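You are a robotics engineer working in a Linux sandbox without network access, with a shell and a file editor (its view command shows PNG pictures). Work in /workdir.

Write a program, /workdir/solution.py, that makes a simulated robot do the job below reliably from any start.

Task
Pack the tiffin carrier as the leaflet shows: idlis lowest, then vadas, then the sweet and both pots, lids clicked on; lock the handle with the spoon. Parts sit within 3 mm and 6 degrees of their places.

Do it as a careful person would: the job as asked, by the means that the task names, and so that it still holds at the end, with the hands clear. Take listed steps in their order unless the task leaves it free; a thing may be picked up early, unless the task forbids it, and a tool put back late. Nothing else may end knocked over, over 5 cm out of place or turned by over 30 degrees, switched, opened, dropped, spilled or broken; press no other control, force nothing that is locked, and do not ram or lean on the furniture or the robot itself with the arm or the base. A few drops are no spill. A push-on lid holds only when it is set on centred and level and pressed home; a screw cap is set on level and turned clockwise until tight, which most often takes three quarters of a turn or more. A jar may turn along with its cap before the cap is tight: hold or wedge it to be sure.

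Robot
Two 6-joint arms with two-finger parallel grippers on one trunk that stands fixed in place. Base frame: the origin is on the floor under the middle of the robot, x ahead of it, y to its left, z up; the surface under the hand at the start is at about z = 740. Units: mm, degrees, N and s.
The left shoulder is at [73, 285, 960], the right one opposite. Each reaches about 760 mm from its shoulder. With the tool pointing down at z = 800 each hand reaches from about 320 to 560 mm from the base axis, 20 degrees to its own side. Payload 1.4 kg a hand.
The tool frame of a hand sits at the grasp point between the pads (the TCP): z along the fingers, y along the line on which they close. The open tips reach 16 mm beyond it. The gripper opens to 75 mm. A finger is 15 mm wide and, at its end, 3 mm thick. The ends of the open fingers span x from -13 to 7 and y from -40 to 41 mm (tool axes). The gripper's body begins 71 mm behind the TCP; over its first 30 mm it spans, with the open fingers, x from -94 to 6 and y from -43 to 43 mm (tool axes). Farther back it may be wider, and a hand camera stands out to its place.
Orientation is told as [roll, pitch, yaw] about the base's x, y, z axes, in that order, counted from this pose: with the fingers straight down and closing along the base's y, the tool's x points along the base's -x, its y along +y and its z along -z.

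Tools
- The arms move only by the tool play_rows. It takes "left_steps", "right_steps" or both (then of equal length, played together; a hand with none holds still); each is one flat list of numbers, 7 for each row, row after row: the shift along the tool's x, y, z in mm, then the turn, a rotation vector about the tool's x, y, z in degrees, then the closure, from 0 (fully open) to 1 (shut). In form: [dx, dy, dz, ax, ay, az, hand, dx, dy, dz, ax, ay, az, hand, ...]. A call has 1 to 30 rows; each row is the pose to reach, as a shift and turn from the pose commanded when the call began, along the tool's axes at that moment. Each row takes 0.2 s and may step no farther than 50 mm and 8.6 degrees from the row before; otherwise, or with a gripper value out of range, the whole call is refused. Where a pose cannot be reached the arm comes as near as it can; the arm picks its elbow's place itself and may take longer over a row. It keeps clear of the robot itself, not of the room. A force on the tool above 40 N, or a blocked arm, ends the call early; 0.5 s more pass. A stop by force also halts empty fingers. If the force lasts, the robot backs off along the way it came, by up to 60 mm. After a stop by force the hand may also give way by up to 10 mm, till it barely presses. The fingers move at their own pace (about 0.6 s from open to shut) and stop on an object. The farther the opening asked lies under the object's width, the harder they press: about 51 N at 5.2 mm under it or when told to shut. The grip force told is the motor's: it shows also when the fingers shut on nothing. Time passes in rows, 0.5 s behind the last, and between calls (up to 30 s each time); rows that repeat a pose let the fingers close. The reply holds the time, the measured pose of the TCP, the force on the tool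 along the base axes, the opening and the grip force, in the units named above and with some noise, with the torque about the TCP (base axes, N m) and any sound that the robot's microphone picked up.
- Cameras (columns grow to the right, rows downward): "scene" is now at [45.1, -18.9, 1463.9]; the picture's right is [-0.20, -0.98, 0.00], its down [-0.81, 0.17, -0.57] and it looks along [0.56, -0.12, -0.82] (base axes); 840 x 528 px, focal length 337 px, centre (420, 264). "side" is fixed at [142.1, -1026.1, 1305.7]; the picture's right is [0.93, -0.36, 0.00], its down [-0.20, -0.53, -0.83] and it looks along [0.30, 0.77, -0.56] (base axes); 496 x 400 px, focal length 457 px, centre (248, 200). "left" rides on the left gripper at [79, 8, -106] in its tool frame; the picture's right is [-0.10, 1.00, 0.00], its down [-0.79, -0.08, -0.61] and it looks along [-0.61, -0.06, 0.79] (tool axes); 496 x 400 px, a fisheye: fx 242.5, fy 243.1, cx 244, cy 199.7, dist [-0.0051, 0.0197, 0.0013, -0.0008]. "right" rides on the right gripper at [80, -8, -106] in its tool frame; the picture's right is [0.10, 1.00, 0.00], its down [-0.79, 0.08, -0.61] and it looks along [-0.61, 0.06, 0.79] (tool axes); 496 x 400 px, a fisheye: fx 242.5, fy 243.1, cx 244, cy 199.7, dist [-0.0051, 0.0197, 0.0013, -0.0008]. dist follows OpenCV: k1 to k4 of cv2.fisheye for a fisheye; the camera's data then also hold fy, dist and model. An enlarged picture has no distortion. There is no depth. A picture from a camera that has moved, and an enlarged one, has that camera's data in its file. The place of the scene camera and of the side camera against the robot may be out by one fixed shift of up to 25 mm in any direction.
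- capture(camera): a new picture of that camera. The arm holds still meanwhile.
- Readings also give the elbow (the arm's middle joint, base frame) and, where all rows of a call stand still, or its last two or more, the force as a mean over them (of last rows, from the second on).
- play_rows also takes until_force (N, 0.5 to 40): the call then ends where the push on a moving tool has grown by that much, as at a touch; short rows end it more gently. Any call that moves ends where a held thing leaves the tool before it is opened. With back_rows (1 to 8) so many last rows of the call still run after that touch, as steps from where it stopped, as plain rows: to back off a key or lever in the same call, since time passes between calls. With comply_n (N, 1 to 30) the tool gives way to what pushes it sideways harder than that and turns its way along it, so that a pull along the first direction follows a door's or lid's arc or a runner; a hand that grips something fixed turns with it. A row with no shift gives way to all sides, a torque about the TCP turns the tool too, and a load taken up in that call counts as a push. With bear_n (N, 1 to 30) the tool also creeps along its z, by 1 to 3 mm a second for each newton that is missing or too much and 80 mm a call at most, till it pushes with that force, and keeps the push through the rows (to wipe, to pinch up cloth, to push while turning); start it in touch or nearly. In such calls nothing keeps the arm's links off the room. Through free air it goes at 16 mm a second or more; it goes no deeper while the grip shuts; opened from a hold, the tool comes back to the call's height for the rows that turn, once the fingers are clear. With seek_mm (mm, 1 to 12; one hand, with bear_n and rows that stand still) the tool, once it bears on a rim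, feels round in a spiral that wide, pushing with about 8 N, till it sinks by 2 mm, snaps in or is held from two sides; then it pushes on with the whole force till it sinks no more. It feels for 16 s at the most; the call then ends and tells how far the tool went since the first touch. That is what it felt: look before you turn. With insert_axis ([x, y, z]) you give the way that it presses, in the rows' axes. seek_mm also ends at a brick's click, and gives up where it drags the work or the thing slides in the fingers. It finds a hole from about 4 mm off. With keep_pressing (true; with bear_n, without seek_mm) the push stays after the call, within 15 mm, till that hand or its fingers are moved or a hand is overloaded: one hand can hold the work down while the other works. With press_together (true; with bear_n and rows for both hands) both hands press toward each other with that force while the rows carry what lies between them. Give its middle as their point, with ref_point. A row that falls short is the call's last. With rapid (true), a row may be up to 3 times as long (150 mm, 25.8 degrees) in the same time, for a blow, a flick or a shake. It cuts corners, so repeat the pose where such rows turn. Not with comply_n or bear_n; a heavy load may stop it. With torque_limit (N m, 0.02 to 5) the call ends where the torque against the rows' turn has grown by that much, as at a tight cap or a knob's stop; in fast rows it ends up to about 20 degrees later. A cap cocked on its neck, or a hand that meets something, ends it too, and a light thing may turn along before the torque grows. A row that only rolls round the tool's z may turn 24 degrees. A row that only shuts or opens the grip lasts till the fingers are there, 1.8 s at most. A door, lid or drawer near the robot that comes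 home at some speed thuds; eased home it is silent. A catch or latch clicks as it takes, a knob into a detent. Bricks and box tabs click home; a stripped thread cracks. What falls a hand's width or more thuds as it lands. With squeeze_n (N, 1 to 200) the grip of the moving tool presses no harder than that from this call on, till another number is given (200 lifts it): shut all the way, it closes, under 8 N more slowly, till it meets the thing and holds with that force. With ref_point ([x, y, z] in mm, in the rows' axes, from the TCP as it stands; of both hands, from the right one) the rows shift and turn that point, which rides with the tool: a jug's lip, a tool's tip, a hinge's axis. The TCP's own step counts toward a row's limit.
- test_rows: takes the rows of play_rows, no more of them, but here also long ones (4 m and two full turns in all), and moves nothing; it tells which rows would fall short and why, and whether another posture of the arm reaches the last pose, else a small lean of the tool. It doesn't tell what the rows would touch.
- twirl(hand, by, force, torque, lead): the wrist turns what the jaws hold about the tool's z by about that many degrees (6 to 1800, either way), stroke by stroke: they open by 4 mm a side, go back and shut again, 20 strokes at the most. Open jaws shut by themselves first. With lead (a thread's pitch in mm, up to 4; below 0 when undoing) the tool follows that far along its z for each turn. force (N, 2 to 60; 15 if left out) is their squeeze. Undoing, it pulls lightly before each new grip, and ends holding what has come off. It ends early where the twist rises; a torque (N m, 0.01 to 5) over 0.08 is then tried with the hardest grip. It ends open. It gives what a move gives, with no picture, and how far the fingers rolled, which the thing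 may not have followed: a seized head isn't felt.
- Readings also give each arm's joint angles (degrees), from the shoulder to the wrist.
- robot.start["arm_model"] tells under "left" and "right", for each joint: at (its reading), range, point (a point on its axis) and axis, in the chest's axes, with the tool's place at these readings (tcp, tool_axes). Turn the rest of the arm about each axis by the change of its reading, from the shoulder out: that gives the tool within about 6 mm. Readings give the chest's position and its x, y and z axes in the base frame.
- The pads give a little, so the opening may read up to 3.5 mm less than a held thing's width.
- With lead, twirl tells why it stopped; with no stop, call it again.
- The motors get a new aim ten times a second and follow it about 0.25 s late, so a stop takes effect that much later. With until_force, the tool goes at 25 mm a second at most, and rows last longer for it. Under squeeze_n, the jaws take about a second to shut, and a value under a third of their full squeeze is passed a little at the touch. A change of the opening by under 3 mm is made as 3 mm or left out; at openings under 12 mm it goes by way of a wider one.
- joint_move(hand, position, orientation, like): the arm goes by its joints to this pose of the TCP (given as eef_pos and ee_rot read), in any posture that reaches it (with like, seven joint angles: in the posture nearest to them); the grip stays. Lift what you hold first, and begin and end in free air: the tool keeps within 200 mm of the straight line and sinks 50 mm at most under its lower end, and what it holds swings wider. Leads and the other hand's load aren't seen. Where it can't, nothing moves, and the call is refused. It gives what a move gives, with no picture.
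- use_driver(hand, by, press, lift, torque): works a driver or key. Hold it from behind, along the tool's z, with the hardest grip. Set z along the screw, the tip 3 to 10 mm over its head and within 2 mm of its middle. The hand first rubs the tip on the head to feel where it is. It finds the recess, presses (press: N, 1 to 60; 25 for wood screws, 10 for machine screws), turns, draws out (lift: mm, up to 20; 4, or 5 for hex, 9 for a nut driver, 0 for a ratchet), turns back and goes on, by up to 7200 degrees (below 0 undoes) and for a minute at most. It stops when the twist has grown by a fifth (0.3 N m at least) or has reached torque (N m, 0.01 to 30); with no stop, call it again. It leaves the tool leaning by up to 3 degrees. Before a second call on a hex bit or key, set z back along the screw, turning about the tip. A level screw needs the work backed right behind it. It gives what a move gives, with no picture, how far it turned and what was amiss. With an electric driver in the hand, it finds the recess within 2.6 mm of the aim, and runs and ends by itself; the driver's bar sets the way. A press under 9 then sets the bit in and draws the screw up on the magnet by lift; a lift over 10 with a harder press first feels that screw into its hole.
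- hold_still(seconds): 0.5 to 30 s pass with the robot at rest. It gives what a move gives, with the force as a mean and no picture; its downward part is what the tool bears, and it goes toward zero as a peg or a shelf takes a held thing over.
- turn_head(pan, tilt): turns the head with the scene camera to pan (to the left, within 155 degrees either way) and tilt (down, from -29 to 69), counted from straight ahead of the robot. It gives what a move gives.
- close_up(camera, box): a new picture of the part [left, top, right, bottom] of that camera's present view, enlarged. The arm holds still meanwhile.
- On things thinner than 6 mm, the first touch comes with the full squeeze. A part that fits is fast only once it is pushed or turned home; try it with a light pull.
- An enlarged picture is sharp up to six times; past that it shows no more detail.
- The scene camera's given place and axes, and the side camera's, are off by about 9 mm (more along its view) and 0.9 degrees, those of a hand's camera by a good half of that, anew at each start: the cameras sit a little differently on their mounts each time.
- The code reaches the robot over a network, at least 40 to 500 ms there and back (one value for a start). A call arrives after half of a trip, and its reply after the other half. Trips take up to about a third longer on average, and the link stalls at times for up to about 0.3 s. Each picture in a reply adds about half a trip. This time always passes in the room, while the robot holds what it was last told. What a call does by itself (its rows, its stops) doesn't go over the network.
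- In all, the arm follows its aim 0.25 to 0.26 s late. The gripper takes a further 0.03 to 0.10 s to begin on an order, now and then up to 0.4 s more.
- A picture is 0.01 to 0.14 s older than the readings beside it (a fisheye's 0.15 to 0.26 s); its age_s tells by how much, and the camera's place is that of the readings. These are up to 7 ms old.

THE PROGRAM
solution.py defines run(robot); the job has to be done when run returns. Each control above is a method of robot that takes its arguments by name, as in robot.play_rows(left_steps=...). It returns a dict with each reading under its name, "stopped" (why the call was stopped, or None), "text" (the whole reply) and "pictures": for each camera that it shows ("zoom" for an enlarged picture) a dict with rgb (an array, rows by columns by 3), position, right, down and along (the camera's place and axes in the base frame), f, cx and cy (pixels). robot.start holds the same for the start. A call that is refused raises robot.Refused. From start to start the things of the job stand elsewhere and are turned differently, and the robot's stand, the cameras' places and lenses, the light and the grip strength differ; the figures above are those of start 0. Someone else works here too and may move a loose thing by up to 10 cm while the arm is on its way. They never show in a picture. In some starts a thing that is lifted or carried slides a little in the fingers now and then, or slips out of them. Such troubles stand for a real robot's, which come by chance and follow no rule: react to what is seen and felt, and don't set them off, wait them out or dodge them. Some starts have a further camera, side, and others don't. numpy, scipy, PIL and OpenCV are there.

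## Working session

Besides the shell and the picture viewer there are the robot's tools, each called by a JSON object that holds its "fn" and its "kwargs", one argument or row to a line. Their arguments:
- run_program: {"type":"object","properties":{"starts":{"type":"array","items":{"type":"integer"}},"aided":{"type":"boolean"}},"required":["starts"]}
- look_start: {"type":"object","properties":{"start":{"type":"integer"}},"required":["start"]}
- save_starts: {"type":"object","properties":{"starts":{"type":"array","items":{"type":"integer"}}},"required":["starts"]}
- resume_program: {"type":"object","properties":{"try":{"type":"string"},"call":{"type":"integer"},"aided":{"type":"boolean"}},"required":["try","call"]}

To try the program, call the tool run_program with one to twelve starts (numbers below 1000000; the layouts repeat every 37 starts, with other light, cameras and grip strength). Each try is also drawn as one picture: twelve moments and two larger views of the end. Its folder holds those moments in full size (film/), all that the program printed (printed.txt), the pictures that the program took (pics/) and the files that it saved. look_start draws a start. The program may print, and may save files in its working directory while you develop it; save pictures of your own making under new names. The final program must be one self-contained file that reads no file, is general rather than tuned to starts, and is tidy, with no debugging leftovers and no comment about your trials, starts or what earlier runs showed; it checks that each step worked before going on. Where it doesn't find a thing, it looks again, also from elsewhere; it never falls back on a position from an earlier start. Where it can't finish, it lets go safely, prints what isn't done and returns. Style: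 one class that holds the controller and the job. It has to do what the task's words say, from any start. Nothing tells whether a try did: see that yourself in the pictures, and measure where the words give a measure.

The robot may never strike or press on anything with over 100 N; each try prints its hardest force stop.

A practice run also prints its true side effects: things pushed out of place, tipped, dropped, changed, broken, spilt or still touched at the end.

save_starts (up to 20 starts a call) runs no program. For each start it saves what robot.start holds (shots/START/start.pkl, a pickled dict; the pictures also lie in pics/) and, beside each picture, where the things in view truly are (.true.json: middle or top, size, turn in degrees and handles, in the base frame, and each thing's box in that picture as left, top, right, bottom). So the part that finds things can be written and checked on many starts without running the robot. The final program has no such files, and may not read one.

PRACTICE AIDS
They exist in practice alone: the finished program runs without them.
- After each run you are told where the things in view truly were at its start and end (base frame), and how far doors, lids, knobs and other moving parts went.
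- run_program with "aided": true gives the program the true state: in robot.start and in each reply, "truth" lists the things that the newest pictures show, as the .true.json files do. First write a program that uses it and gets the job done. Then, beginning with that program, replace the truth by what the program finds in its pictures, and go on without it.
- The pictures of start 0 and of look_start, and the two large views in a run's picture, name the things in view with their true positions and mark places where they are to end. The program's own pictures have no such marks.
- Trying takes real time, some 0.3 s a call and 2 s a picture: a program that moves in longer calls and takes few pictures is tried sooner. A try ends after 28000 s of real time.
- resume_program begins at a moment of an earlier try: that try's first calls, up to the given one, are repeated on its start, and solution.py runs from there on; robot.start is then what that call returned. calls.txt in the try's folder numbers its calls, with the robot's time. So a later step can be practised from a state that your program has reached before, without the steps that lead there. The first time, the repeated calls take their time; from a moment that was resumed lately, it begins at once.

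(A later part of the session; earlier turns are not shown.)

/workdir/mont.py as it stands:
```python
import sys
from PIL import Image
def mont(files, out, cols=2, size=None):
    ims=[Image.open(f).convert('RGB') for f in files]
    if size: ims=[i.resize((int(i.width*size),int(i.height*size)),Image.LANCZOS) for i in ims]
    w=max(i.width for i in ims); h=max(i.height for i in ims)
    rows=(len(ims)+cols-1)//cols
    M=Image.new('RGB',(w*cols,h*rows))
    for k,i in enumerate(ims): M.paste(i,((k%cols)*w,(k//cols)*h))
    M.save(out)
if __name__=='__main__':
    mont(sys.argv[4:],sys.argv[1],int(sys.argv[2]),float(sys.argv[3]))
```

View /tmp/m.png

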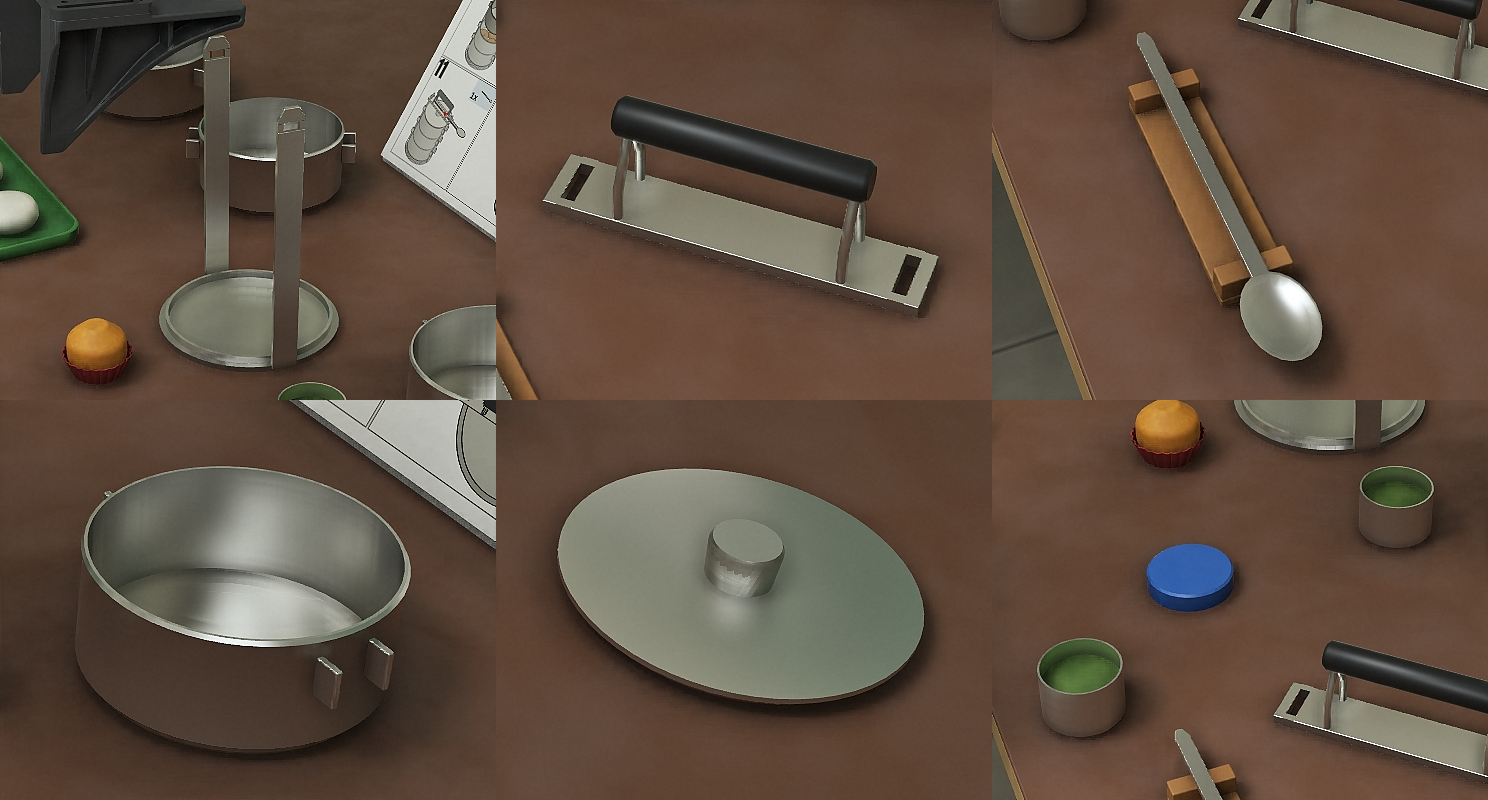

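View /tmp/m2.png

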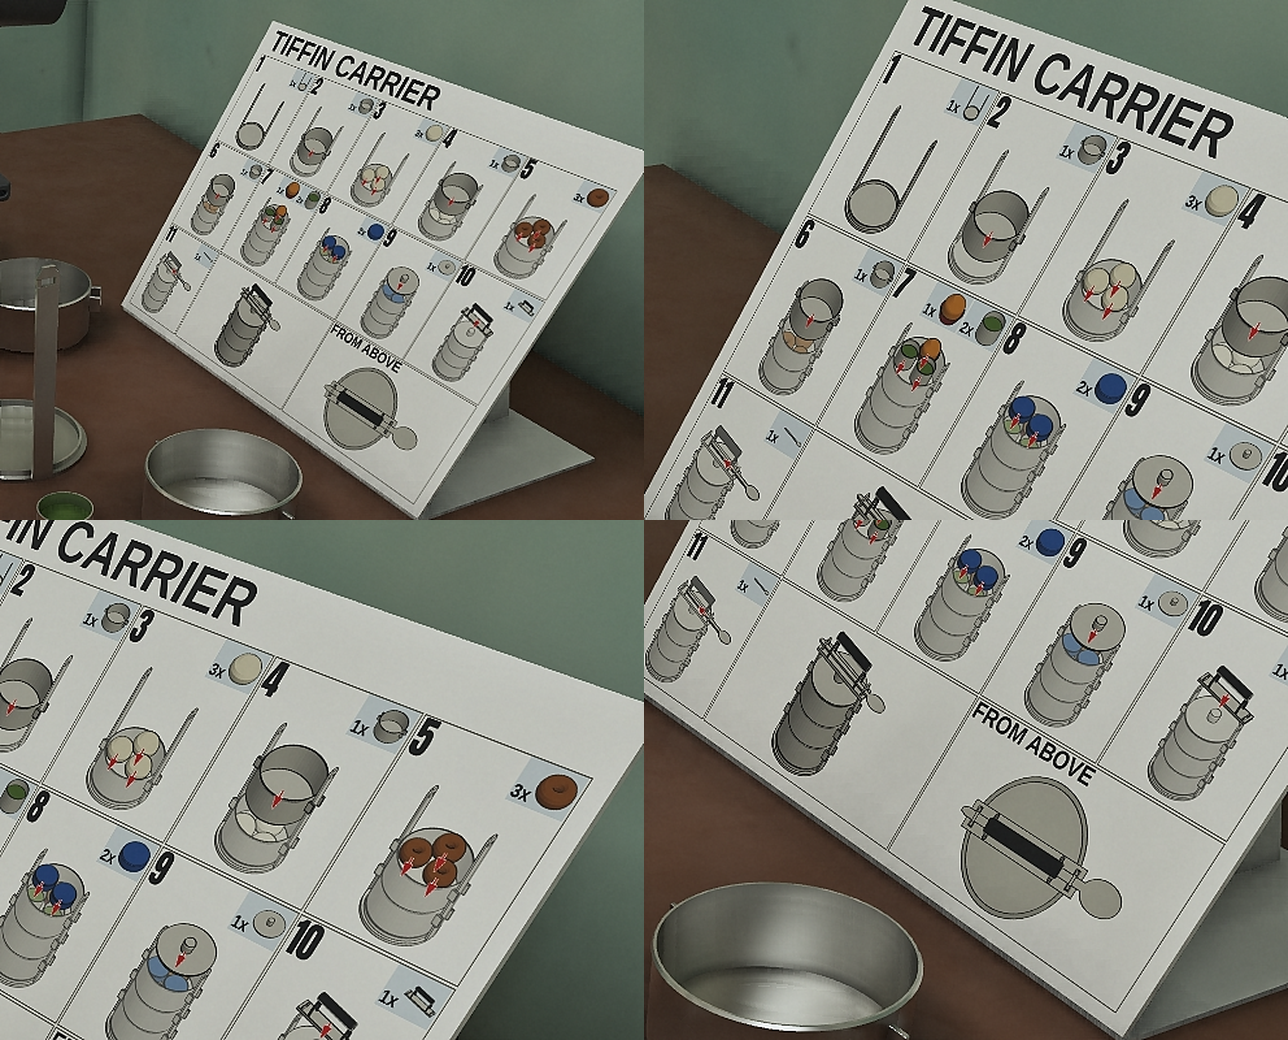

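```bash
cd /workdir; cat > /tmp/a.py <<'EOF'
import pickle, json, glob, numpy as np
for s in range(20):
    d=pickle.load(open(f'shots/{s}/start.pkl','rb'))
    th={}
    for f in glob.glob(f'shots/{s}/pics/*.true.json'):
        for t in json.load(open(f))['things']:
            th[(t['name'],tuple(t['centre']))]=t
    print('start',s,list(d['pictures']),d['left_eef_pos'],d['right_eef_pos'],d.get('head pan, tilt'), [k for k in d if k not in ('pictures',)] if s==0 else '')
    print('   ', '; '.join(f"{t['name']} {[int(x) for x in t['centre']]} y{t['yaw']:.0f}" for k,t in sorted(th.items())))
    if s<6: print('     sizes', {t['name']:t['size'] for t in th.values()})
EOF
python3 /tmp/a.py
```

```text
start 0 ['scene', 'right', 'left', 'side'] [272.9, 1.7, 979.0] [326.3, -294.8, 977.3] [-11.7, 55.4] ['stopped', 'text', 'time', 'left_eef_pos', 'left_ee_rot', 'left_wrist_force', 'left_ft_torque', 'left_finger_gap', 'left_finger_force', 'left_joint angles', 'left_elbow', 'right_eef_pos', 'right_ee_rot', 'right_wrist_force', 'right_ft_torque', 'right_finger_gap', 'right_finger_force', 'right_joint angles', 'right_elbow', 'chest position', 'chest axes', 'head pan, tilt', 'arm_model']
    carrying handle [407, -504, 765] y135; chutney pot [264, -421, 755] y-159; chutney pot [476, -341, 755] y57; idli [366, 153, 755] y-85; idli [372, 75, 755] y-85; idli [378, -3, 755] y-85; laddoo sweet [379, -215, 758] y-168; tiffin frame [496, -198, 833] y89; tiffin lid [652, -545, 752] y178; tiffin spoon [298, -566, 754] y-90; tiffin tin [566, 191, 766] y-54; tiffin tin [592, -367, 766] y97; tiffin tin [595, -13, 766] y-27; vada [288, 146, 754] y-85; vada [294, 69, 754] y-85; vada [301, -9, 754] y-85
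     sizes {'tiffin frame': [125.0, 125.0, 187.0], 'tiffin tin': [134.0, 116.0, 52.0], 'idli': [48.0, 48.0, 22.0], 'vada': [48.0, 48.0, 21.0], 'chutney pot': [42.0, 42.0, 30.0], 'laddoo sweet': [47.0, 47.0, 36.0], 'tiffin lid': [116.0, 116.0, 24.0], 'carrying handle': [138.0, 27.0, 50.0], 'tiffin spoon': [194.0, 30.0, 6.0]}
start 1 ['scene', 'right', 'left', 'side'] [312.7, 113.5, 977.4] [332.1, -216.5, 976.8] [3.7, 56.9] 
    carrying handle [507, -587, 765] y36; chutney pot [354, -136, 755] y155; chutney pot [513, -445, 755] y-68; idli [472, 119, 755] y-91; idli [474, 197, 755] y-91; idli [475, 275, 755] y-91; laddoo sweet [432, -196, 758] y21; tiffin frame [556, -135, 833] y-173; tiffin lid [751, -512, 752] y-8; tiffin spoon [403, -490, 754] y-92; tiffin tin [635, 285, 766] y-23; tiffin tin [645, 53, 766] y-177; tiffin tin [667, -326, 766] y-141; vada [394, 120, 754] y-91; vada [396, 198, 754] y-91; vada [397, 276, 754] y-91
     sizes {'tiffin frame': [125.0, 125.0, 187.0], 'tiffin tin': [134.0, 116.0, 52.0], 'idli': [48.0, 48.0, 22.0], 'vada': [48.0, 48.0, 21.0], 'chutney pot': [42.0, 42.0, 30.0], 'laddoo sweet': [47.0, 47.0, 36.0], 'tiffin lid': [116.0, 116.0, 24.0], 'carrying handle': [138.0, 27.0, 50.0], 'tiffin spoon': [194.0, 30.0, 6.0]}
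start 2 ['scene', 'right', 'left', 'side'] [273.0, 12.8, 978.2] [315.6, -301.0, 977.3] [-11.3, 57.2] 
    carrying handle [420, -491, 765] y-74; chutney pot [341, -263, 755] y48; chutney pot [370, -373, 755] y91; idli [416, -12, 755] y-91; idli [417, 66, 755] y-91; idli [419, 144, 755] y-91; laddoo sweet [345, -173, 758] y63; tiffin frame [582, -251, 833] y13; tiffin lid [664, -645, 752] y148; tiffin spoon [321, -611, 754] y-96; tiffin tin [574, -451, 766] y-10; tiffin tin [595, 78, 766] y-176; tiffin tin [613, -67, 766] y-1; vada [338, -10, 754] y-91; vada [339, 68, 754] y-91; vada [341, 146, 754] y-91
     sizes {'tiffin frame': [125.0, 125.0, 187.0], 'tiffin tin': [134.0, 116.0, 52.0], 'idli': [48.0, 48.0, 22.0], 'vada': [48.0, 48.0, 21.0], 'chutney pot': [42.0, 42.0, 30.0], 'laddoo sweet': [47.0, 47.0, 36.0], 'tiffin lid': [116.0, 116.0, 24.0], 'carrying handle': [138.0, 27.0, 50.0], 'tiffin spoon': [194.0, 30.0, 6.0]}
start 3 ['scene', 'right', 'left', 'side'] [299.9, 404.2, 975.2] [211.2, -510.0, 1017.8] [-11.7, 60.5] 
    carrying handle [436, -613, 765] y-75; chutney pot [316, -655, 755] y46; chutney pot [342, -275, 755] y58; idli [388, 23, 755] y-106; idli [410, 97, 755] y-106; idli [432, 172, 755] y-106; laddoo sweet [304, -83, 758] y-31; tiffin frame [488, -211, 833] y-91; tiffin lid [608, -519, 752] y-88; tiffin spoon [315, -504, 754] y-83; tiffin tin [475, -370, 766] y94; tiffin tin [619, -17, 766] y10; tiffin tin [694, 149, 766] y-25; vada [314, 44, 754] y-106; vada [335, 119, 754] y-106; vada [357, 194, 754] y-106
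     sizes {'tiffin frame': [125.0, 125.0, 187.0], 'tiffin tin': [134.0, 116.0, 52.0], 'idli': [48.0, 48.0, 22.0], 'vada': [48.0, 48.0, 21.0], 'chutney pot': [42.0, 42.0, 30.0], 'laddoo sweet': [47.0, 47.0, 36.0], 'tiffin lid': [116.0, 116.0, 24.0], 'carrying handle': [138.0, 27.0, 50.0], 'tiffin spoon': [194.0, 30.0, 6.0]}
start 4 ['scene', 'right', 'left', 'side'] [272.2, -6.1, 978.6] [188.4, -523.5, 978.1] [-13.7, 58.0] 
    carrying handle [368, -680, 765] y-73; chutney pot [298, -454, 755] y14; chutney pot [382, -308, 755] y-113; idli [378, 117, 755] y-83; idli [387, 40, 755] y-83; idli [396, -37, 755] y-83; laddoo sweet [353, -223, 758] y18; tiffin frame [532, -267, 833] y28; tiffin lid [600, -678, 752] y78; tiffin spoon [288, -599, 754] y-101; tiffin tin [467, -464, 766] y-15; tiffin tin [540, 175, 766] y-6; tiffin tin [558, -21, 766] y-170; vada [300, 108, 754] y-83; vada [310, 31, 754] y-83; vada [319, -47, 754] y-83
     sizes {'tiffin frame': [125.0, 125.0, 187.0], 'tiffin tin': [134.0, 116.0, 52.0], 'idli': [48.0, 48.0, 22.0], 'vada': [48.0, 48.0, 21.0], 'chutney pot': [42.0, 42.0, 30.0], 'laddoo sweet': [47.0, 47.0, 36.0], 'tiffin lid': [116.0, 116.0, 24.0], 'carrying handle': [138.0, 27.0, 50.0], 'tiffin spoon': [194.0, 30.0, 6.0]}
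start 5 ['scene', 'right', 'left', 'side'] [268.1, 55.5, 977.8] [297.0, -255.7, 977.6] [-22.1, 51.6] 
    carrying handle [403, -552, 765] y119; chutney pot [259, -200, 755] y59; chutney pot [274, -117, 755] y0; idli [404, 71, 755] y-97; idli [414, 149, 755] y-97; idli [424, 226, 755] y-97; laddoo sweet [522, -111, 758] y19; tiffin frame [613, -226, 833] y-91; tiffin lid [591, -614, 752] y169; tiffin spoon [266, -556, 754] y-90; tiffin tin [391, -150, 766] y-15; tiffin tin [583, -397, 766] y60; tiffin tin [608, 45, 766] y101; vada [327, 82, 754] y-97; vada [337, 159, 754] y-97; vada [347, 236, 754] y-97
     sizes {'tiffin frame': [125.0, 125.0, 187.0], 'tiffin tin': [134.0, 116.0, 52.0], 'idli': [48.0, 48.0, 22.0], 'vada': [48.0, 48.0, 21.0], 'chutney pot': [42.0, 42.0, 30.0], 'laddoo sweet': [47.0, 47.0, 36.0], 'tiffin lid': [116.0, 116.0, 24.0], 'carrying handle': [138.0, 27.0, 50.0], 'tiffin spoon': [194.0, 30.0, 6.0]}
start 6 ['scene', 'right', 'left', 'side'] [262.7, 72.1, 977.8] [314.2, -237.4, 1028.4] [-5.8, 59.9] 
    carrying handle [430, -595, 765] y-98; chutney pot [319, -88, 755] y-7; chutney pot [391, -54, 755] y-65; idli [382, 266, 755] y-90; idli [383, 110, 755] y-90; idli [383, 188, 755] y-90; laddoo sweet [643, -260, 758] y144; tiffin frame [455, -168, 833] y90; tiffin lid [612, -556, 752] y-57; tiffin spoon [316, -541, 754] y-104; tiffin tin [483, -364, 766] y23; tiffin tin [545, 275, 766] y-27; tiffin tin [570, -3, 766] y-169; vada [304, 266, 754] y-90; vada [305, 110, 754] y-90; vada [305, 188, 754] y-90
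start 7 ['scene', 'right', 'left', 'side'] [272.0, -1.1, 977.9] [294.2, -262.4, 977.8] [-19.4, 61.6] 
    carrying handle [375, -562, 765] y-85; chutney pot [308, -148, 755] y151; chutney pot [610, -175, 755] y-145; idli [376, 152, 755] y-84; idli [385, 74, 755] y-84; idli [393, -3, 755] y-84; laddoo sweet [331, -258, 758] y154; tiffin frame [452, -195, 833] y93; tiffin lid [559, -575, 752] y70; tiffin spoon [306, -549, 754] y-89; tiffin tin [576, 191, 766] y116; tiffin tin [577, -35, 766] y20; tiffin tin [584, -360, 766] y-21; vada [299, 144, 754] y-84; vada [307, 66, 754] y-84; vada [315, -11, 754] y-84
start 8 ['scene', 'right', 'left', 'side'] [274.0, 12.4, 978.5] [214.4, -511.2, 976.9] [-17.6, 60.0] 
    carrying handle [395, -588, 765] y-103; chutney pot [349, -390, 755] y100; chutney pot [437, -426, 755] y22; idli [373, 168, 755] y-88; idli [376, 90, 755] y-88; idli [379, 12, 755] y-88; laddoo sweet [477, -289, 758] y178; tiffin frame [599, -228, 833] y9; tiffin lid [541, -645, 752] y-97; tiffin spoon [262, -465, 754] y-94; tiffin tin [564, -56, 766] y-19; tiffin tin [596, -417, 766] y-136; tiffin tin [627, 216, 766] y-124; vada [295, 166, 754] y-88; vada [298, 88, 754] y-88; vada [301, 10, 754] y-88
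start 9 ['scene', 'right', 'left', 'side'] [256.7, 472.6, 997.6] [266.7, -453.6, 975.2] [9.9, 56.7] 
    carrying handle [476, -301, 765] y71; chutney pot [427, -87, 755] y58; chutney pot [503, 32, 755] y-162; idli [503, 152, 755] y-91; idli [504, 230, 755] y-91; idli [505, 308, 755] y-91; laddoo sweet [600, 128, 758] y-125; tiffin frame [683, -65, 833] y179; tiffin lid [646, -551, 752] y-46; tiffin spoon [471, -497, 754] y-86; tiffin tin [636, -293, 766] y-164; tiffin tin [714, 91, 766] y92; tiffin tin [758, 275, 766] y97; vada [425, 154, 754] y-91; vada [426, 232, 754] y-91; vada [427, 310, 754] y-91
start 10 ['scene', 'right', 'left', 'side'] [267.8, 50.7, 978.5] [331.6, -214.3, 977.3] [-12.7, 57.6] 
    carrying handle [399, -439, 765] y138; chutney pot [364, -290, 755] y121; chutney pot [461, -637, 755] y27; idli [366, 185, 755] y-89; idli [367, 107, 755] y-89; idli [368, 29, 755] y-89; laddoo sweet [321, -92, 758] y-160; tiffin frame [561, -170, 833] y-11; tiffin lid [589, -613, 752] y-24; tiffin spoon [334, -615, 754] y-116; tiffin tin [551, 3, 766] y71; tiffin tin [556, 195, 766] y-24; tiffin tin [567, -343, 766] y-5; vada [288, 184, 754] y-89; vada [289, 106, 754] y-89; vada [290, 28, 754] y-89
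start 11 ['scene', 'right', 'left', 'side'] [295.3, 410.9, 976.7] [331.0, -298.4, 1012.2] [-26.4, 59.7] 
    carrying handle [426, -499, 765] y108; chutney pot [378, -249, 755] y-103; chutney pot [597, -85, 755] y-150; idli [406, 48, 755] y-90; idli [407, 126, 755] y-90; idli [407, 204, 755] y-90; laddoo sweet [291, -247, 758] y-158; tiffin frame [449, -114, 833] y-177; tiffin lid [578, -473, 752] y9; tiffin spoon [312, -524, 754] y-61; tiffin tin [546, -282, 766] y19; tiffin tin [572, 252, 766] y176; tiffin tin [623, 70, 766] y-18; vada [328, 48, 754] y-90; vada [329, 126, 754] y-90; vada [329, 204, 754] y-90
start 12 ['scene', 'right', 'left', 'side'] [284.0, 429.4, 974.2] [235.8, -494.7, 976.8] [-14.9, 54.4] 
    carrying handle [450, -547, 765] y98; chutney pot [422, -326, 755] y86; chutney pot [501, -268, 755] y113; idli [500, 18, 755] y-91; idli [501, 96, 755] y-91; idli [502, 174, 755] y-91; laddoo sweet [461, -175, 758] y-34; tiffin frame [665, -193, 833] y173; tiffin lid [718, -614, 752] y145; tiffin spoon [331, -585, 754] y-95; tiffin tin [583, -383, 766] y-6; tiffin tin [644, -20, 766] y-102; tiffin tin [715, 167, 766] y-169; vada [422, 19, 754] y-91; vada [423, 97, 754] y-91; vada [424, 175, 754] y-91
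start 13 ['scene', 'right', 'left', 'side'] [348.6, 240.6, 976.5] [311.5, -117.8, 975.7] [-16.1, 60.2] 
    carrying handle [450, -460, 765] y149; chutney pot [368, -185, 755] y10; chutney pot [423, 67, 755] y137; idli [377, 328, 755] y-85; idli [384, 250, 755] y-85; idli [391, 173, 755] y-85; laddoo sweet [318, 69, 758] y88; tiffin frame [506, -123, 833] y-67; tiffin lid [697, -476, 752] y122; tiffin spoon [296, -462, 754] y-109; tiffin tin [539, 69, 766] y80; tiffin tin [593, -297, 766] y101; tiffin tin [699, 277, 766] y36; vada [300, 321, 754] y-85; vada [306, 243, 754] y-85; vada [313, 166, 754] y-85
start 14 ['scene', 'right', 'left', 'side'] [254.7, 96.0, 1030.7] [288.5, -168.7, 998.9] [-6.0, 52.3] 
    carrying handle [455, -566, 765] y-67; chutney pot [301, -475, 755] y179; chutney pot [435, -110, 755] y83; idli [424, 93, 755] y-94; idli [429, 171, 755] y-94; idli [434, 248, 755] y-94; laddoo sweet [349, -53, 758] y-24; tiffin frame [547, -155, 833] y-86; tiffin lid [635, -564, 752] y-68; tiffin spoon [372, -502, 754] y-95; tiffin tin [588, 23, 766] y169; tiffin tin [598, 216, 766] y-118; tiffin tin [601, -330, 766] y147; vada [346, 98, 754] y-94; vada [351, 175, 754] y-94; vada [356, 253, 754] y-94
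start 15 ['scene', 'right', 'left', 'side'] [266.0, 66.3, 978.0] [241.2, -485.6, 975.5] [-15.9, 58.8] 
    carrying handle [482, -507, 765] y70; chutney pot [395, -643, 755] y51; chutney pot [443, -38, 755] y4; idli [419, 277, 755] y-89; idli [421, 199, 755] y-89; idli [423, 121, 755] y-89; laddoo sweet [387, -186, 758] y157; tiffin frame [601, -139, 833] y-1; tiffin lid [714, -518, 752] y138; tiffin spoon [372, -487, 754] y-94; tiffin tin [562, -314, 766] y20; tiffin tin [585, 45, 766] y-43; tiffin tin [641, 284, 766] y14; vada [341, 275, 754] y-89; vada [343, 197, 754] y-89; vada [345, 119, 754] y-89
start 16 ['scene', 'right', 'left', 'side'] [307.2, 128.0, 977.3] [256.0, -472.9, 1019.4] [-12.3, 57.0] 
    carrying handle [466, -562, 765] y-22; chutney pot [355, -346, 755] y-172; chutney pot [445, -48, 755] y98; idli [465, 259, 755] y-86; idli [470, 181, 755] y-86; idli [475, 104, 755] y-86; laddoo sweet [366, -27, 758] y59; tiffin frame [639, -153, 833] y-167; tiffin lid [659, -583, 752] y40; tiffin spoon [328, -541, 754] y-80; tiffin tin [630, -360, 766] y-139; tiffin tin [671, 262, 766] y173; tiffin tin [674, 91, 766] y-7; vada [387, 254, 754] y-86; vada [392, 176, 754] y-86; vada [397, 98, 754] y-86
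start 17 ['scene', 'right', 'left', 'side'] [286.0, 425.8, 975.5] [231.0, -495.5, 1023.2] [-32.0, 58.1] 
    carrying handle [462, -390, 765] y90; chutney pot [484, -186, 755] y119; chutney pot [606, -469, 755] y147; idli [468, 39, 755] y-90; idli [468, 117, 755] y-90; idli [468, 195, 755] y-90; laddoo sweet [392, -198, 758] y57; tiffin frame [638, -150, 833] y-91; tiffin lid [646, -611, 752] y-3; tiffin spoon [379, -481, 754] y-76; tiffin tin [701, 55, 766] y-68; tiffin tin [712, -325, 766] y-104; tiffin tin [721, 258, 766] y-62; vada [390, 38, 754] y-90; vada [390, 116, 754] y-90; vada [390, 194, 754] y-90
start 18 ['scene', 'right', 'left', 'side'] [286.7, 170.4, 1021.8] [268.6, -452.9, 1005.1] [-13.2, 56.9] 
    carrying handle [511, -486, 765] y-89; chutney pot [390, -322, 755] y-49; chutney pot [573, -463, 755] y-7; idli [485, 111, 755] y-98; idli [496, 188, 755] y-98; idli [506, 266, 755] y-98; laddoo sweet [701, 46, 758] y108; tiffin frame [678, -123, 833] y158; tiffin lid [703, -512, 752] y-22; tiffin spoon [437, -519, 754] y-91; tiffin tin [408, -165, 766] y172; tiffin tin [631, -327, 766] y15; tiffin tin [776, 227, 766] y137; vada [408, 122, 754] y-98; vada [418, 199, 754] y-98; vada [429, 276, 754] y-98
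start 19 ['scene', 'right', 'left', 'side'] [273.3, 5.8, 978.2] [283.2, -274.3, 977.5] [-23.6, 59.2] 
    carrying handle [443, -518, 765] y169; chutney pot [324, -393, 755] y-67; chutney pot [428, -316, 755] y-163; idli [403, 5, 755] y-100; idli [417, 81, 755] y-100; idli [431, 158, 755] y-100; laddoo sweet [268, -199, 758] y-69; tiffin frame [543, -250, 833] y174; tiffin lid [644, -688, 752] y-14; tiffin spoon [361, -661, 754] y-91; tiffin tin [388, -171, 766] y178; tiffin tin [549, -409, 766] y172; tiffin tin [644, 6, 766] y8; vada [326, 18, 754] y-100; vada [340, 95, 754] y-100; vada [354, 172, 754] y-100
```

```bash
cd /workdir; ls shots/1/pics; python3 mont.py /tmp/m.png 3 0.75 $(for s in 1 2 3 4 5 6 7 8 9 10 11 12; do echo shots/$s/pics/000_scene.png; done)
```

```text
000_left.json
000_left.png
000_left.true.json
000_right.json
000_right.png
000_right.true.json
000_scene.json
000_scene.png
000_scene.true.json
000_side.json
000_side.png
000_side.true.json
```

View /tmp/m.png

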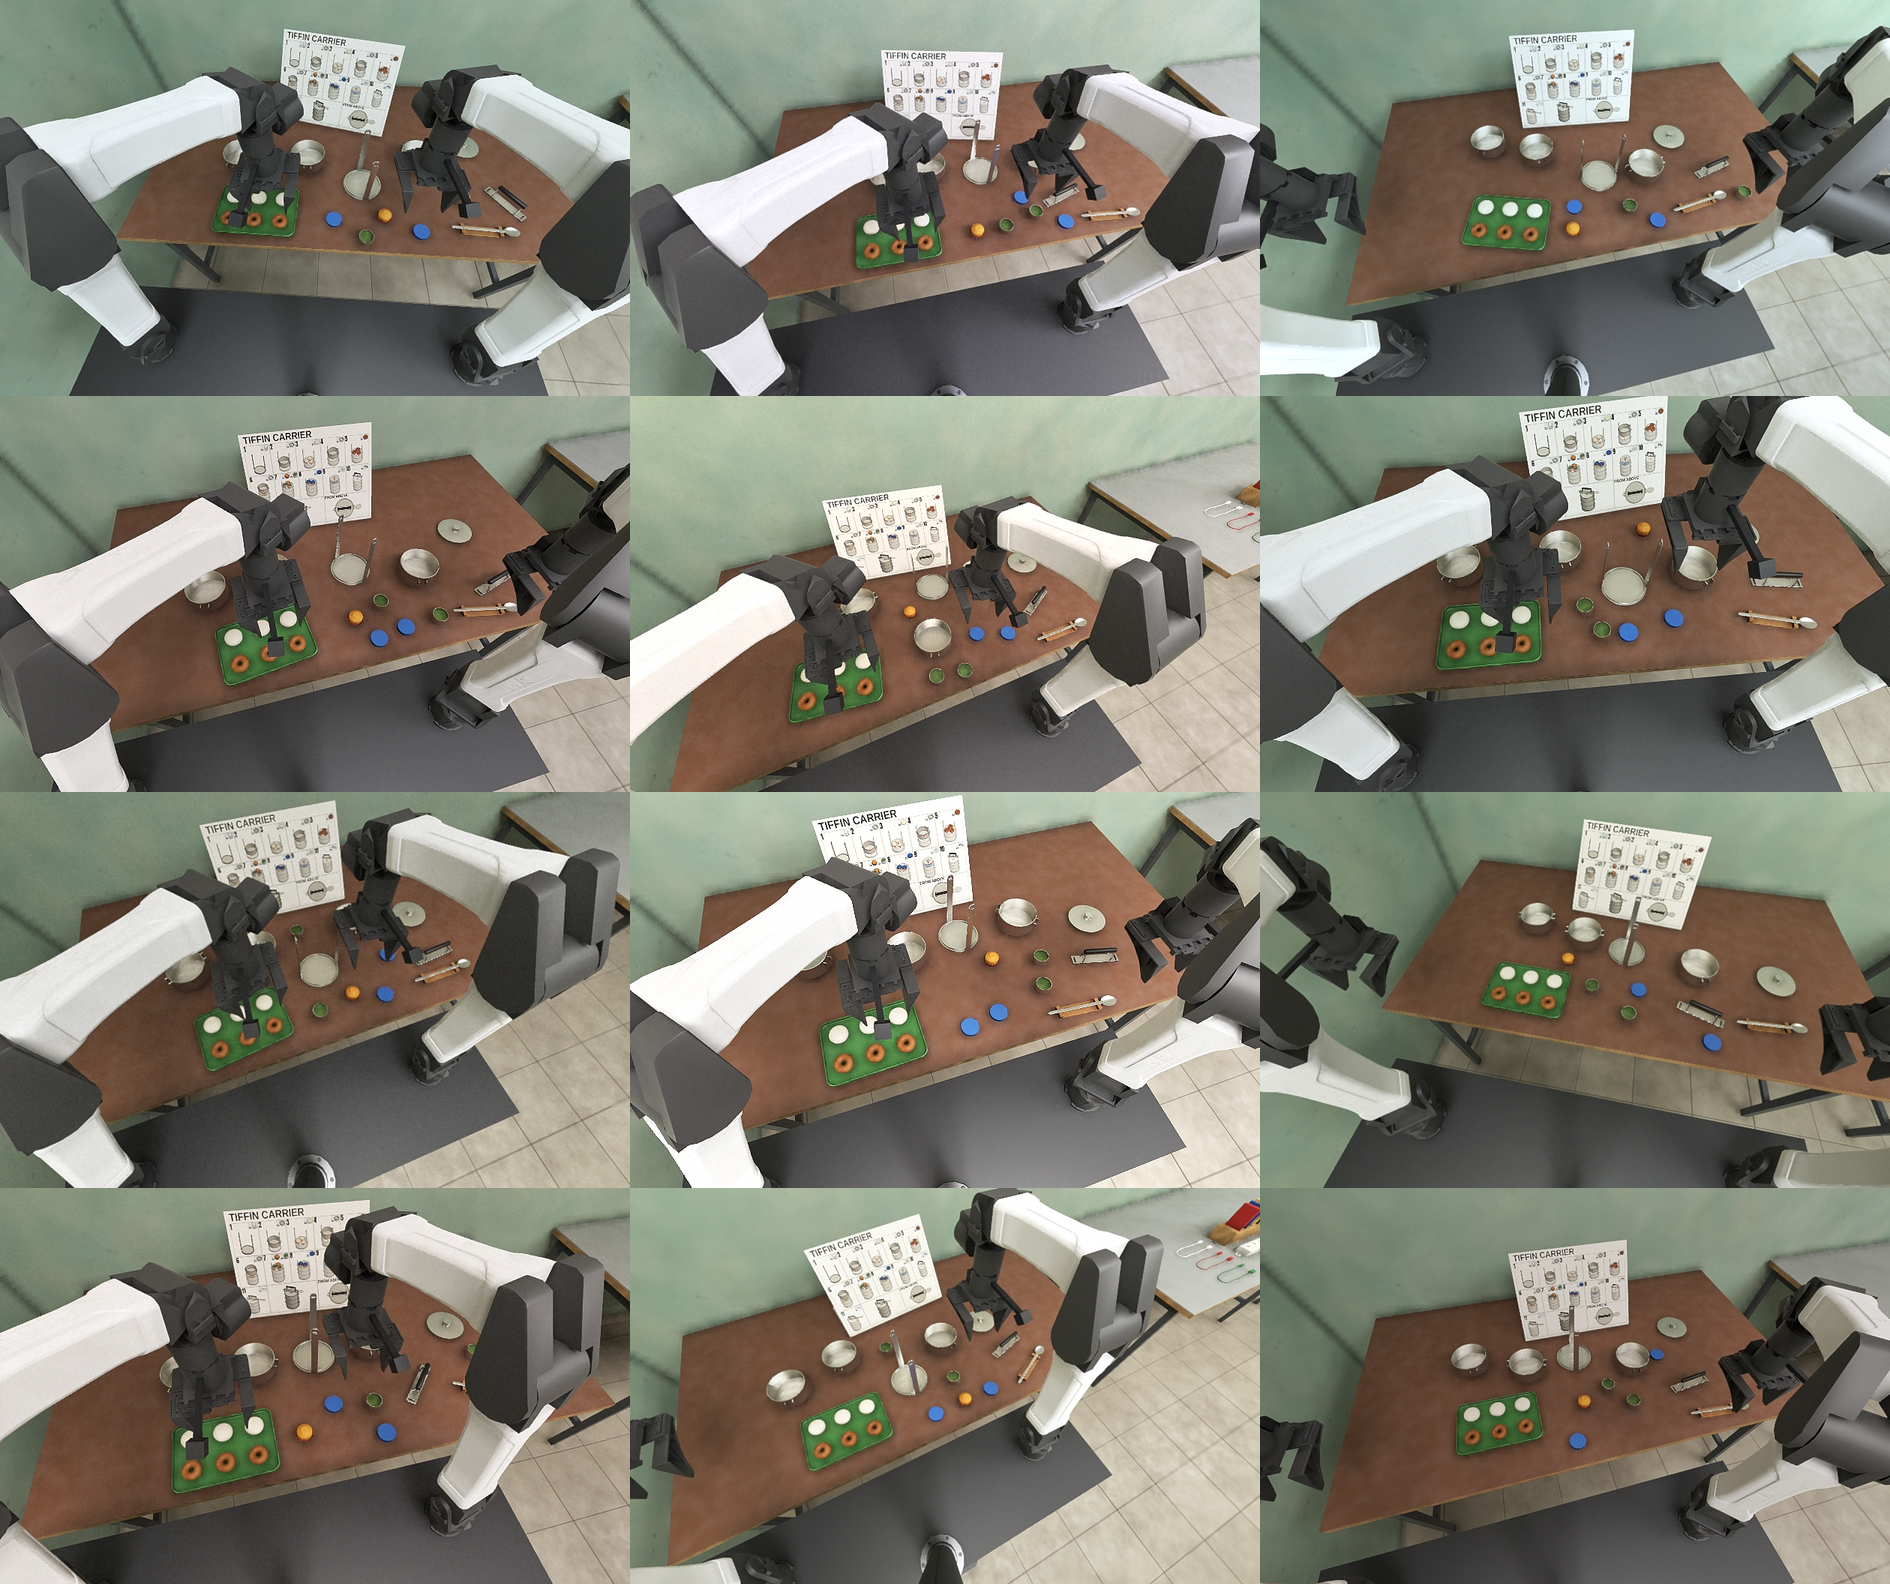

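```bash
cd /workdir; cat > /tmp/a.py <<'EOF'
import pickle, json, glob, numpy as np
from scipy.spatial.transform import Rotation as Ro
np.set_printoptions(precision=2,suppress=True,linewidth=200)
for s in range(0,20,3):
    d=pickle.load(open(f'shots/{s}/start.pkl','rb'))
    print(s,d['chest position'],d['chest axes'][0],{k:(round(v['f'],1),v['cx'],v['cy'],v['position'] if k in('scene','side') else '') for k,v in d['pictures'].items()})
    for h in ('left','right'):
        m=d['arm_model'][h]; P=np.array(m['point']);A=np.array(m['axis']); T=np.array(m['tool_axes']).T; tcp=np.array(m['tcp'])
        W=P[5]+A[5]*((P[6]-P[5])@A[5])
        R=Ro.from_euler('xyz',d[h+'_ee_rot'],degrees=True).as_matrix()@np.diag([-1,1,-1.])
        c=d['pictures'][h]
        print('  ',h,P[0],np.linalg.norm(P[3]-P[1]).round(2),np.linalg.norm(P[4]-P[3]).round(2),np.linalg.norm(W-P[4]).round(2),T.T@(tcp-W), 'el',np.degrees(np.arcsin((P[3]-P[1])[2]/264)).round(2)+m['at'][1],  (np.degrees(np.arcsin((P[4]-P[3])[2]/252.3))+m['at'][1]+m['at'][3]).round(2), 'cam',R.T@(np.array(c['position'])-d[h+'_eef_pos']),R.T@np.array(c['along']),c['fy'],c['dist'])
print({k:type(v) for k,v in d['pictures']['left'].items()})
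EOF
python3 /tmp/a.py; python3 -c "
import cv2,scipy,numpy;print(cv2.__version__,scipy.__version__,numpy.__version__)
import importlib
for m in ['matplotlib','numba','torch','sklearn','mujoco','skimage']:
    try: importlib.import_module(m); print(m,'yes')
    except Exception as e: print(m,'no')
"; which gcc g++ cc
```

```text
0 [0.1, 0.0, 960.0] [1.0, 0.0, 0.0] {'scene': (337.2, 420.0, 264.0, array([  45.1,  -18.9, 1463.9])), 'right': (242.5, 244.0, 199.7, ''), 'left': (242.5, 244.0, 199.7, ''), 'side': (457.0, 248.0, 200.0, array([  142.1, -1026.1,  1305.7]))}
   left [ 60.  300.  -40.9] 263.97 252.23 73.97 [ 44.03  -0.02 166.29] el 89.98 103.75 cam [  79.64    7.67 -106.28] [-0.61 -0.06  0.79] 243.1 [-0.01  0.02  0.   -0.  ]
   right [  60.  -300.   -40.9] 264.05 252.25 74.04 [ 43.94  -0.01 166.32] el 90.07000000000001 103.76 cam [  78.43   -7.54 -106.12] [-0.61  0.06  0.79] 243.1 [-0.01  0.02  0.   -0.  ]
3 [0.1, -0.0, 960.1] [1.0, 0.0, 0.0] {'scene': (325.7, 420.0, 264.0, array([  36.9,  -17.2, 1456.1])), 'right': (242.5, 244.0, 199.7, ''), 'left': (242.5, 244.0, 199.7, ''), 'side': (496.1, 248.0, 200.0, array([  118.1, -1080.3,  1066.6]))}
   left [ 60.  300.  -40.9] 264.01 252.2 74.04 [ 44.02  -0.1  166.25] el 90.01 103.77 cam [  79.13    8.04 -106.33] [-0.61 -0.06  0.79] 243.1 [-0.01  0.02  0.   -0.  ]
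   right [  60.  -300.   -40.9] 264.04 252.21 73.99 [ 44.01   0.04 166.36] el 90.13 103.75 cam [  79.96   -6.54 -106.25] [-0.61  0.06  0.79] 243.1 [-0.01  0.02  0.   -0.  ]
6 [-0.2, 0.0, 959.8] [1.0, 0.0, 0.0] {'scene': (403.0, 420.0, 264.0, array([  39.3,   -8.7, 1457. ])), 'right': (242.5, 244.0, 199.7, ''), 'left': (242.5, 244.0, 199.7, ''), 'side': (488.5, 248.0, 200.0, array([  238.1, -1093.3,  1091. ]))}
   left [ 60.  300.  -40.9] 263.96 252.32 74.01 [ 43.98   0.05 166.29] el 89.97999999999999 103.76 cam [  79.51    7.18 -106.61] [-0.61 -0.06  0.79] 243.1 [-0.01  0.02  0.   -0.  ]
   right [  60.  -300.   -40.9] 263.99 252.22 74.0 [ 44.04  -0.03 166.26] el 89.99000000000001 103.75 cam [  76.75   -7.73 -105.03] [-0.61  0.06  0.79] 243.1 [-0.01  0.02  0.   -0.  ]
9 [-0.0, 0.1, 960.0] [1.0, 0.0, 0.0] {'scene': (349.4, 420.0, 264.0, array([  43.6,   15.6, 1461.9])), 'right': (242.5, 244.0, 199.7, ''), 'left': (242.5, 244.0, 199.7, ''), 'side': (549.5, 248.0, 200.0, array([ -214. , -1218.4,  1182.9]))}
   left [ 60.  300.  -40.9] 264.0 252.24 73.98 [ 44.    -0.05 166.31] el 89.99 103.76 cam [  79.2     7.99 -106.46] [-0.61 -0.06  0.79] 243.1 [-0.01  0.02  0.   -0.  ]
   right [  60.  -300.   -40.9] 263.96 252.28 74.05 [ 43.96   0.01 166.29] el 89.87 103.78 cam [  80.78   -8.54 -106.47] [-0.61  0.06  0.79] 243.1 [-0.01  0.02  0.   -0.  ]
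12 [-0.1, 0.0, 960.3] [1.0, 0.0, 0.0] {'scene': (346.2, 420.0, 264.0, array([  45.6,  -24.4, 1465.7])), 'right': (242.5, 244.0, 199.7, ''), 'left': (242.5, 244.0, 199.7, ''), 'side': (476.1, 248.0, 200.0, array([  103.4, -1061.1,  1082.6]))}
   left [ 60.  300.  -40.9] 264.02 252.28 74.01 [ 44.06   0.02 166.3 ] el 90.08 103.75 cam [  79.19    8.24 -106.31] [-0.61 -0.06  0.79] 243.1 [-0.01  0.02  0.   -0.  ]
   right [  60.  -300.   -40.9] 264.03 252.27 74.01 [ 44.03   0.03 166.34] el 90.07 103.76 cam [  81.     -8.26 -106.36] [-0.61  0.06  0.79] 243.1 [-0.01  0.02  0.   -0.  ]
15 [0.2, 0.0, 959.9] [1.0, 0.0, 0.0] {'scene': (327.2, 420.0, 264.0, array([  38.2,  -24.1, 1458.7])), 'right': (242.5, 244.0, 199.7, ''), 'left': (242.5, 244.0, 199.7, ''), 'side': (417.1, 248.0, 200.0, array([-165.3,  546.9, 1262.1]))}
   left [ 60.  300.  -40.9] 264.06 252.16 74.03 [ 43.97  -0.05 166.31] el 90.03999999999999 103.75 cam [  80.37    7.9  -106.01] [-0.61 -0.06  0.79] 243.1 [-0.01  0.02  0.   -0.  ]
   right [  60.  -300.   -40.9] 263.99 252.19 73.98 [ 44.05   0.06 166.25] el 89.96 103.76 cam [  78.89   -8.91 -106.67] [-0.61  0.06  0.79] 243.1 [-0.01  0.02  0.   -0.  ]
18 [0.1, -0.1, 960.0] [1.0, 0.0, 0.0] {'scene': (359.3, 420.0, 264.0, array([  42.3,  -20.6, 1461.6])), 'right': (242.5, 244.0, 199.7, ''), 'left': (242.5, 244.0, 199.7, ''), 'side': (549.5, 248.0, 200.0, array([ -200.7, -1657.4,  1374. ]))}
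   left [ 60.  300.  -40.9] 263.95 252.31 74.04 [ 43.99  -0.01 166.31] el 89.92 103.77 cam [  79.56    7.61 -106.2 ] [-0.61 -0.06  0.79] 243.1 [-0.01  0.02  0.   -0.  ]
   right [  60.  -300.   -40.9] 263.99 252.19 73.99 [ 44.01   0.01 166.29] el 89.96 103.75 cam [  78.2    -7.9  -106.42] [-0.61  0.06  0.79] 243.1 [-0.01  0.02  0.   -0.  ]
{'position': <class 'numpy.ndarray'>, 'right': <class 'numpy.ndarray'>, 'down': <class 'numpy.ndarray'>, 'along': <class 'numpy.ndarray'>, 'f': <class 'float'>, 'cx': <class 'float'>, 'cy': <class 'float'>, 'fy': <class 'float'>, 'dist': <class 'numpy.ndarray'>, 'model': <class 'str'>, 'age_s': <class 'float'>, 'rgb': <class 'numpy.ndarray'>}
4.12.0 1.16.1 2.3.5
matplotlib no
numba no
torch no
sklearn no
mujoco yes
skimage nowhich: no gcc in (/usr/local/sbin:/usr/local/bin:/usr/sbin:/usr/bin:/sbin:/bin)
which: no g++ in (/usr/local/sbin:/usr/local/bin:/usr/sbin:/usr/bin:/sbin:/bin)
which: no cc in (/usr/local/sbin:/usr/local/bin:/usr/sbin:/usr/bin:/sbin:/bin)
```

```bash
cd /workdir; cat > solution.py <<'EOF'
import numpy as np, pickle, os, time, sys
def run(robot):
    print(os.getcwd(), os.listdir('.'), os.path.exists('/workdir/mont.py'), os.cpu_count(), __file__)
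    def t(name, **k):
        t0=time.time()
        try:
            r=getattr(robot,name)(**k)
        except robot.Refused as e:
            print(name,'REFUSED',e); return
        print('-----',name,round(time.time()-t0,2),list(r.get('pictures',{})),[k for k in r if k not in robot.start]); print(r['text'][:900])
        return r
    t('play_rows',left_steps=[0,30,0,0,0,0,0, 0,60,0,0,0,0,0])
    t('test_rows',left_steps=[-400,0,0,0,0,0,0])
    t('joint_move',hand='left',position=[250,480,1000],orientation=[0,0,30])
    t('capture',camera='right')
    t('close_up',camera='right',box=[0,0,496,400])
    t('close_up',camera='right',box=[200,150,283,217])
    t('hold_still',seconds=0.5)
    t('turn_head',pan=-10,tilt=55)
EOF
```

```text
(no output)
```

{"fn": "run_program", "kwargs": {
  "starts": [0]
}}

```text
start 0: the program ran to its end; ended at 7 s after 8 calls; force stops 0; side effects: none; picture: runs/003_start0/film.png
truly, at the start (base frame, mm): tiffin frame middle [496.0, -198.0, 833.0], turned 89.0 degrees; tiffin tin middle [595.0, -13.0, 766.0], turned -27.0 degrees; tiffin tin middle [592.0, -367.0, 766.0], turned 97.0 degrees; tiffin tin middle [566.0, 191.0, 766.0], turned -54.0 degrees; idli middle [366.0, 153.0, 755.0], turned -85.0 degrees; vada middle [288.0, 146.0, 754.0], turned -85.0 degrees; idli middle [372.0, 75.0, 755.0], turned -85.0 degrees; vada middle [294.0, 69.0, 754.0], turned -85.0 degrees; idli middle [378.0, -3.0, 755.0], turned -85.0 degrees; vada middle [301.0, -9.0, 754.0], turned -85.0 degrees; chutney pot middle [264.0, -421.0, 755.0], turned -159.0 degrees; chutney pot middle [476.0, -341.0, 755.0], turned 57.0 degrees; laddoo sweet middle [379.0, -215.0, 758.0], turned -168.0 degrees; tiffin lid middle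 [652.0, -545.0, 752.0], turned 178.0 degrees; carrying handle middle [407.0, -504.0, 765.0], turned 135.0 degrees; tiffin spoon middle [298.0, -566.0, 754.0], turned -90.0 degrees
truly, at the end (base frame, mm): tiffin frame middle [496.0, -198.0, 833.0], turned 89.0 degrees; tiffin tin middle [595.0, -13.0, 766.0], turned -27.0 degrees; tiffin tin middle [592.0, -367.0, 766.0], turned 97.0 degrees; tiffin tin middle [566.0, 191.0, 766.0], turned -54.0 degrees; idli middle [366.0, 153.0, 755.0], turned -85.0 degrees; vada middle [288.0, 146.0, 754.0], turned -85.0 degrees; idli middle [372.0, 75.0, 755.0], turned -85.0 degrees; vada middle [294.0, 69.0, 754.0], turned -85.0 degrees; idli middle [378.0, -3.0, 755.0], turned -85.0 degrees; vada middle [301.0, -9.0, 754.0], turned -85.0 degrees; chutney pot middle [264.0, -421.0, 755.0], turned -159.0 degrees; chutney pot middle [476.0, -341.0, 755.0], turned 57.0 degrees; laddoo sweet middle [379.0, -215.0, 758.0], turned -168.0 degrees; tiffin lid middle [652.0, -545.0, 752.0], turned 178.0 degrees; carrying handle middle [407.0, -504.0, 765.0], turned 135.0 degrees; tiffin spoon middle [298.0, -566.0, 754.0], turned -90.0 degrees
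1]
left_wrist_force: [0.2, -0.3, 0.6]
left_ft_torque: [0.02, -0.03, 0.01]
left_finger_gap: 75.0
left_finger_force: 0.0
left_joint angles: [-41.3, 7.4, 0.0, 92.4, 79.5, 90.7, -11.2]
left_elbow: [100.0, 336.0, 1221.9]
right_eef_pos: [326.3, -294.8, 977.3]
right_ee_rot: [0.3, -0.2, 0.0]
right_wrist_force: [0.4, 0.4, 0.1]
right_ft_torque: [-0.01, -0.02, -0.02]
right_finger_gap: 75.0
right_finger_force: 0.0
right_joint angles: [0.8, 8.1, 0.0, 96.5, 75.2, 89.7, 0.8]
right_elbow: [117.0, -298.9, 1220.9]
chest position: [0.1, 0.0, 960.0]
chest axes: [[1.0, 0.0001, 0.0], [-0.0001, 1.0, 0.0], [0.0, 0.0, 1.0]]
head pan, tilt: [-11.7, 55.4]
----- capture 1.59 ['right'] ['taken']
taken
----- close_up 1.58 ['zoom'] ['0.48 times; it has an f, cx and cy of its own']
0.48 times; it has an f, cx and cy of its own
----- close_up 1.39 ['zoom'] ['5.83 times; it has an f, cx and cy of its own']
5.83 times; it has an f, cx and cy of its own
----- hold_still 1.07 [] ['left_mean force', 'right_mean force']
time: 5.6
left_eef_pos: [251.9, 483.0, 998.7]
left_ee_rot: [0.8, -0.5, 30.2]
left_wrist_force: [0.8, 0.2, 0.6]
left_mean force: [0.37, 0.44, -0.1]
left_ft_torque: [0.06, -0.01, -0.01]
left_finger_gap: 75.0
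left_finger_force: 0.1
left_joint angles: [-41.3, 7.4, 0.0, 92.4, 79.6, 90.7, -11.2]
left_elbow: [100.0, 336.0, 1221.9]
right_eef_pos: [326.3, -294.8, 977.3]
right_ee_rot: [0.3, -0.2, 0.0]
right_wrist_force: [-1.2, 0.2, 1.2]
right_mean force: [0.19, -0.26, -0.19]
right_ft_torque: [-0.03, 0.02, 0.01]
right_finger_gap: 75.0
right_finger_force: 0.0
right_joint angles: [0.8, 8.1, 0.0, 96.5, 75.2, 89.7, 0.8]
right_elbow: [117.0, -298.9, 1220.9]
chest position: [0.1, 0.0, 960.0]
chest axes: [[1.0, 0.0, 0.0], [0.0, 1.0, 0.0], [0.0, 0.0, 1.0]]
head pan, tilt: [-11.7, 55.4]
----- turn_head 1.29 [] []
time: 6.8
left_eef_pos: [251.8, 483.0, 998.7]
left_ee_rot: [0.8, -0.5, 30.2]
left_wrist_force: [0.2, 0.4, 1.0]
left_ft_torque: [0.05, -0.01, 0.0]
left_finger_gap: 75.0
left_finger_force: 0.0
left_joint angles: [-41.4, 7.4, 0.0, 92.4, 79.6, 90.7, -11.2]
left_elbow: [100.0, 336.0, 1221.9]
right_eef_pos: [326.3, -294.8, 977.3]
right_ee_rot: [0.3, -0.2, 0.0]
right_wrist_force: [0.3, 0.5, 0.4]
right_ft_torque: [0.0, -0.01, 0.0]
right_finger_gap: 75.0
right_finger_force: 0.1
right_joint angles: [0.8, 8.1, 0.0, 96.5, 75.2, 89.7, 0.8]
right_elbow: [117.0, -298.9, 1220.9]
chest position: [0.1, 0.0, 960.0]
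chest axes: [[1.0, 0.0, 0.0], [0.0, 1.0, 0.0], [0.0, 0.0, 1.0]]
head pan, tilt: [-10.1, 55.0]
```

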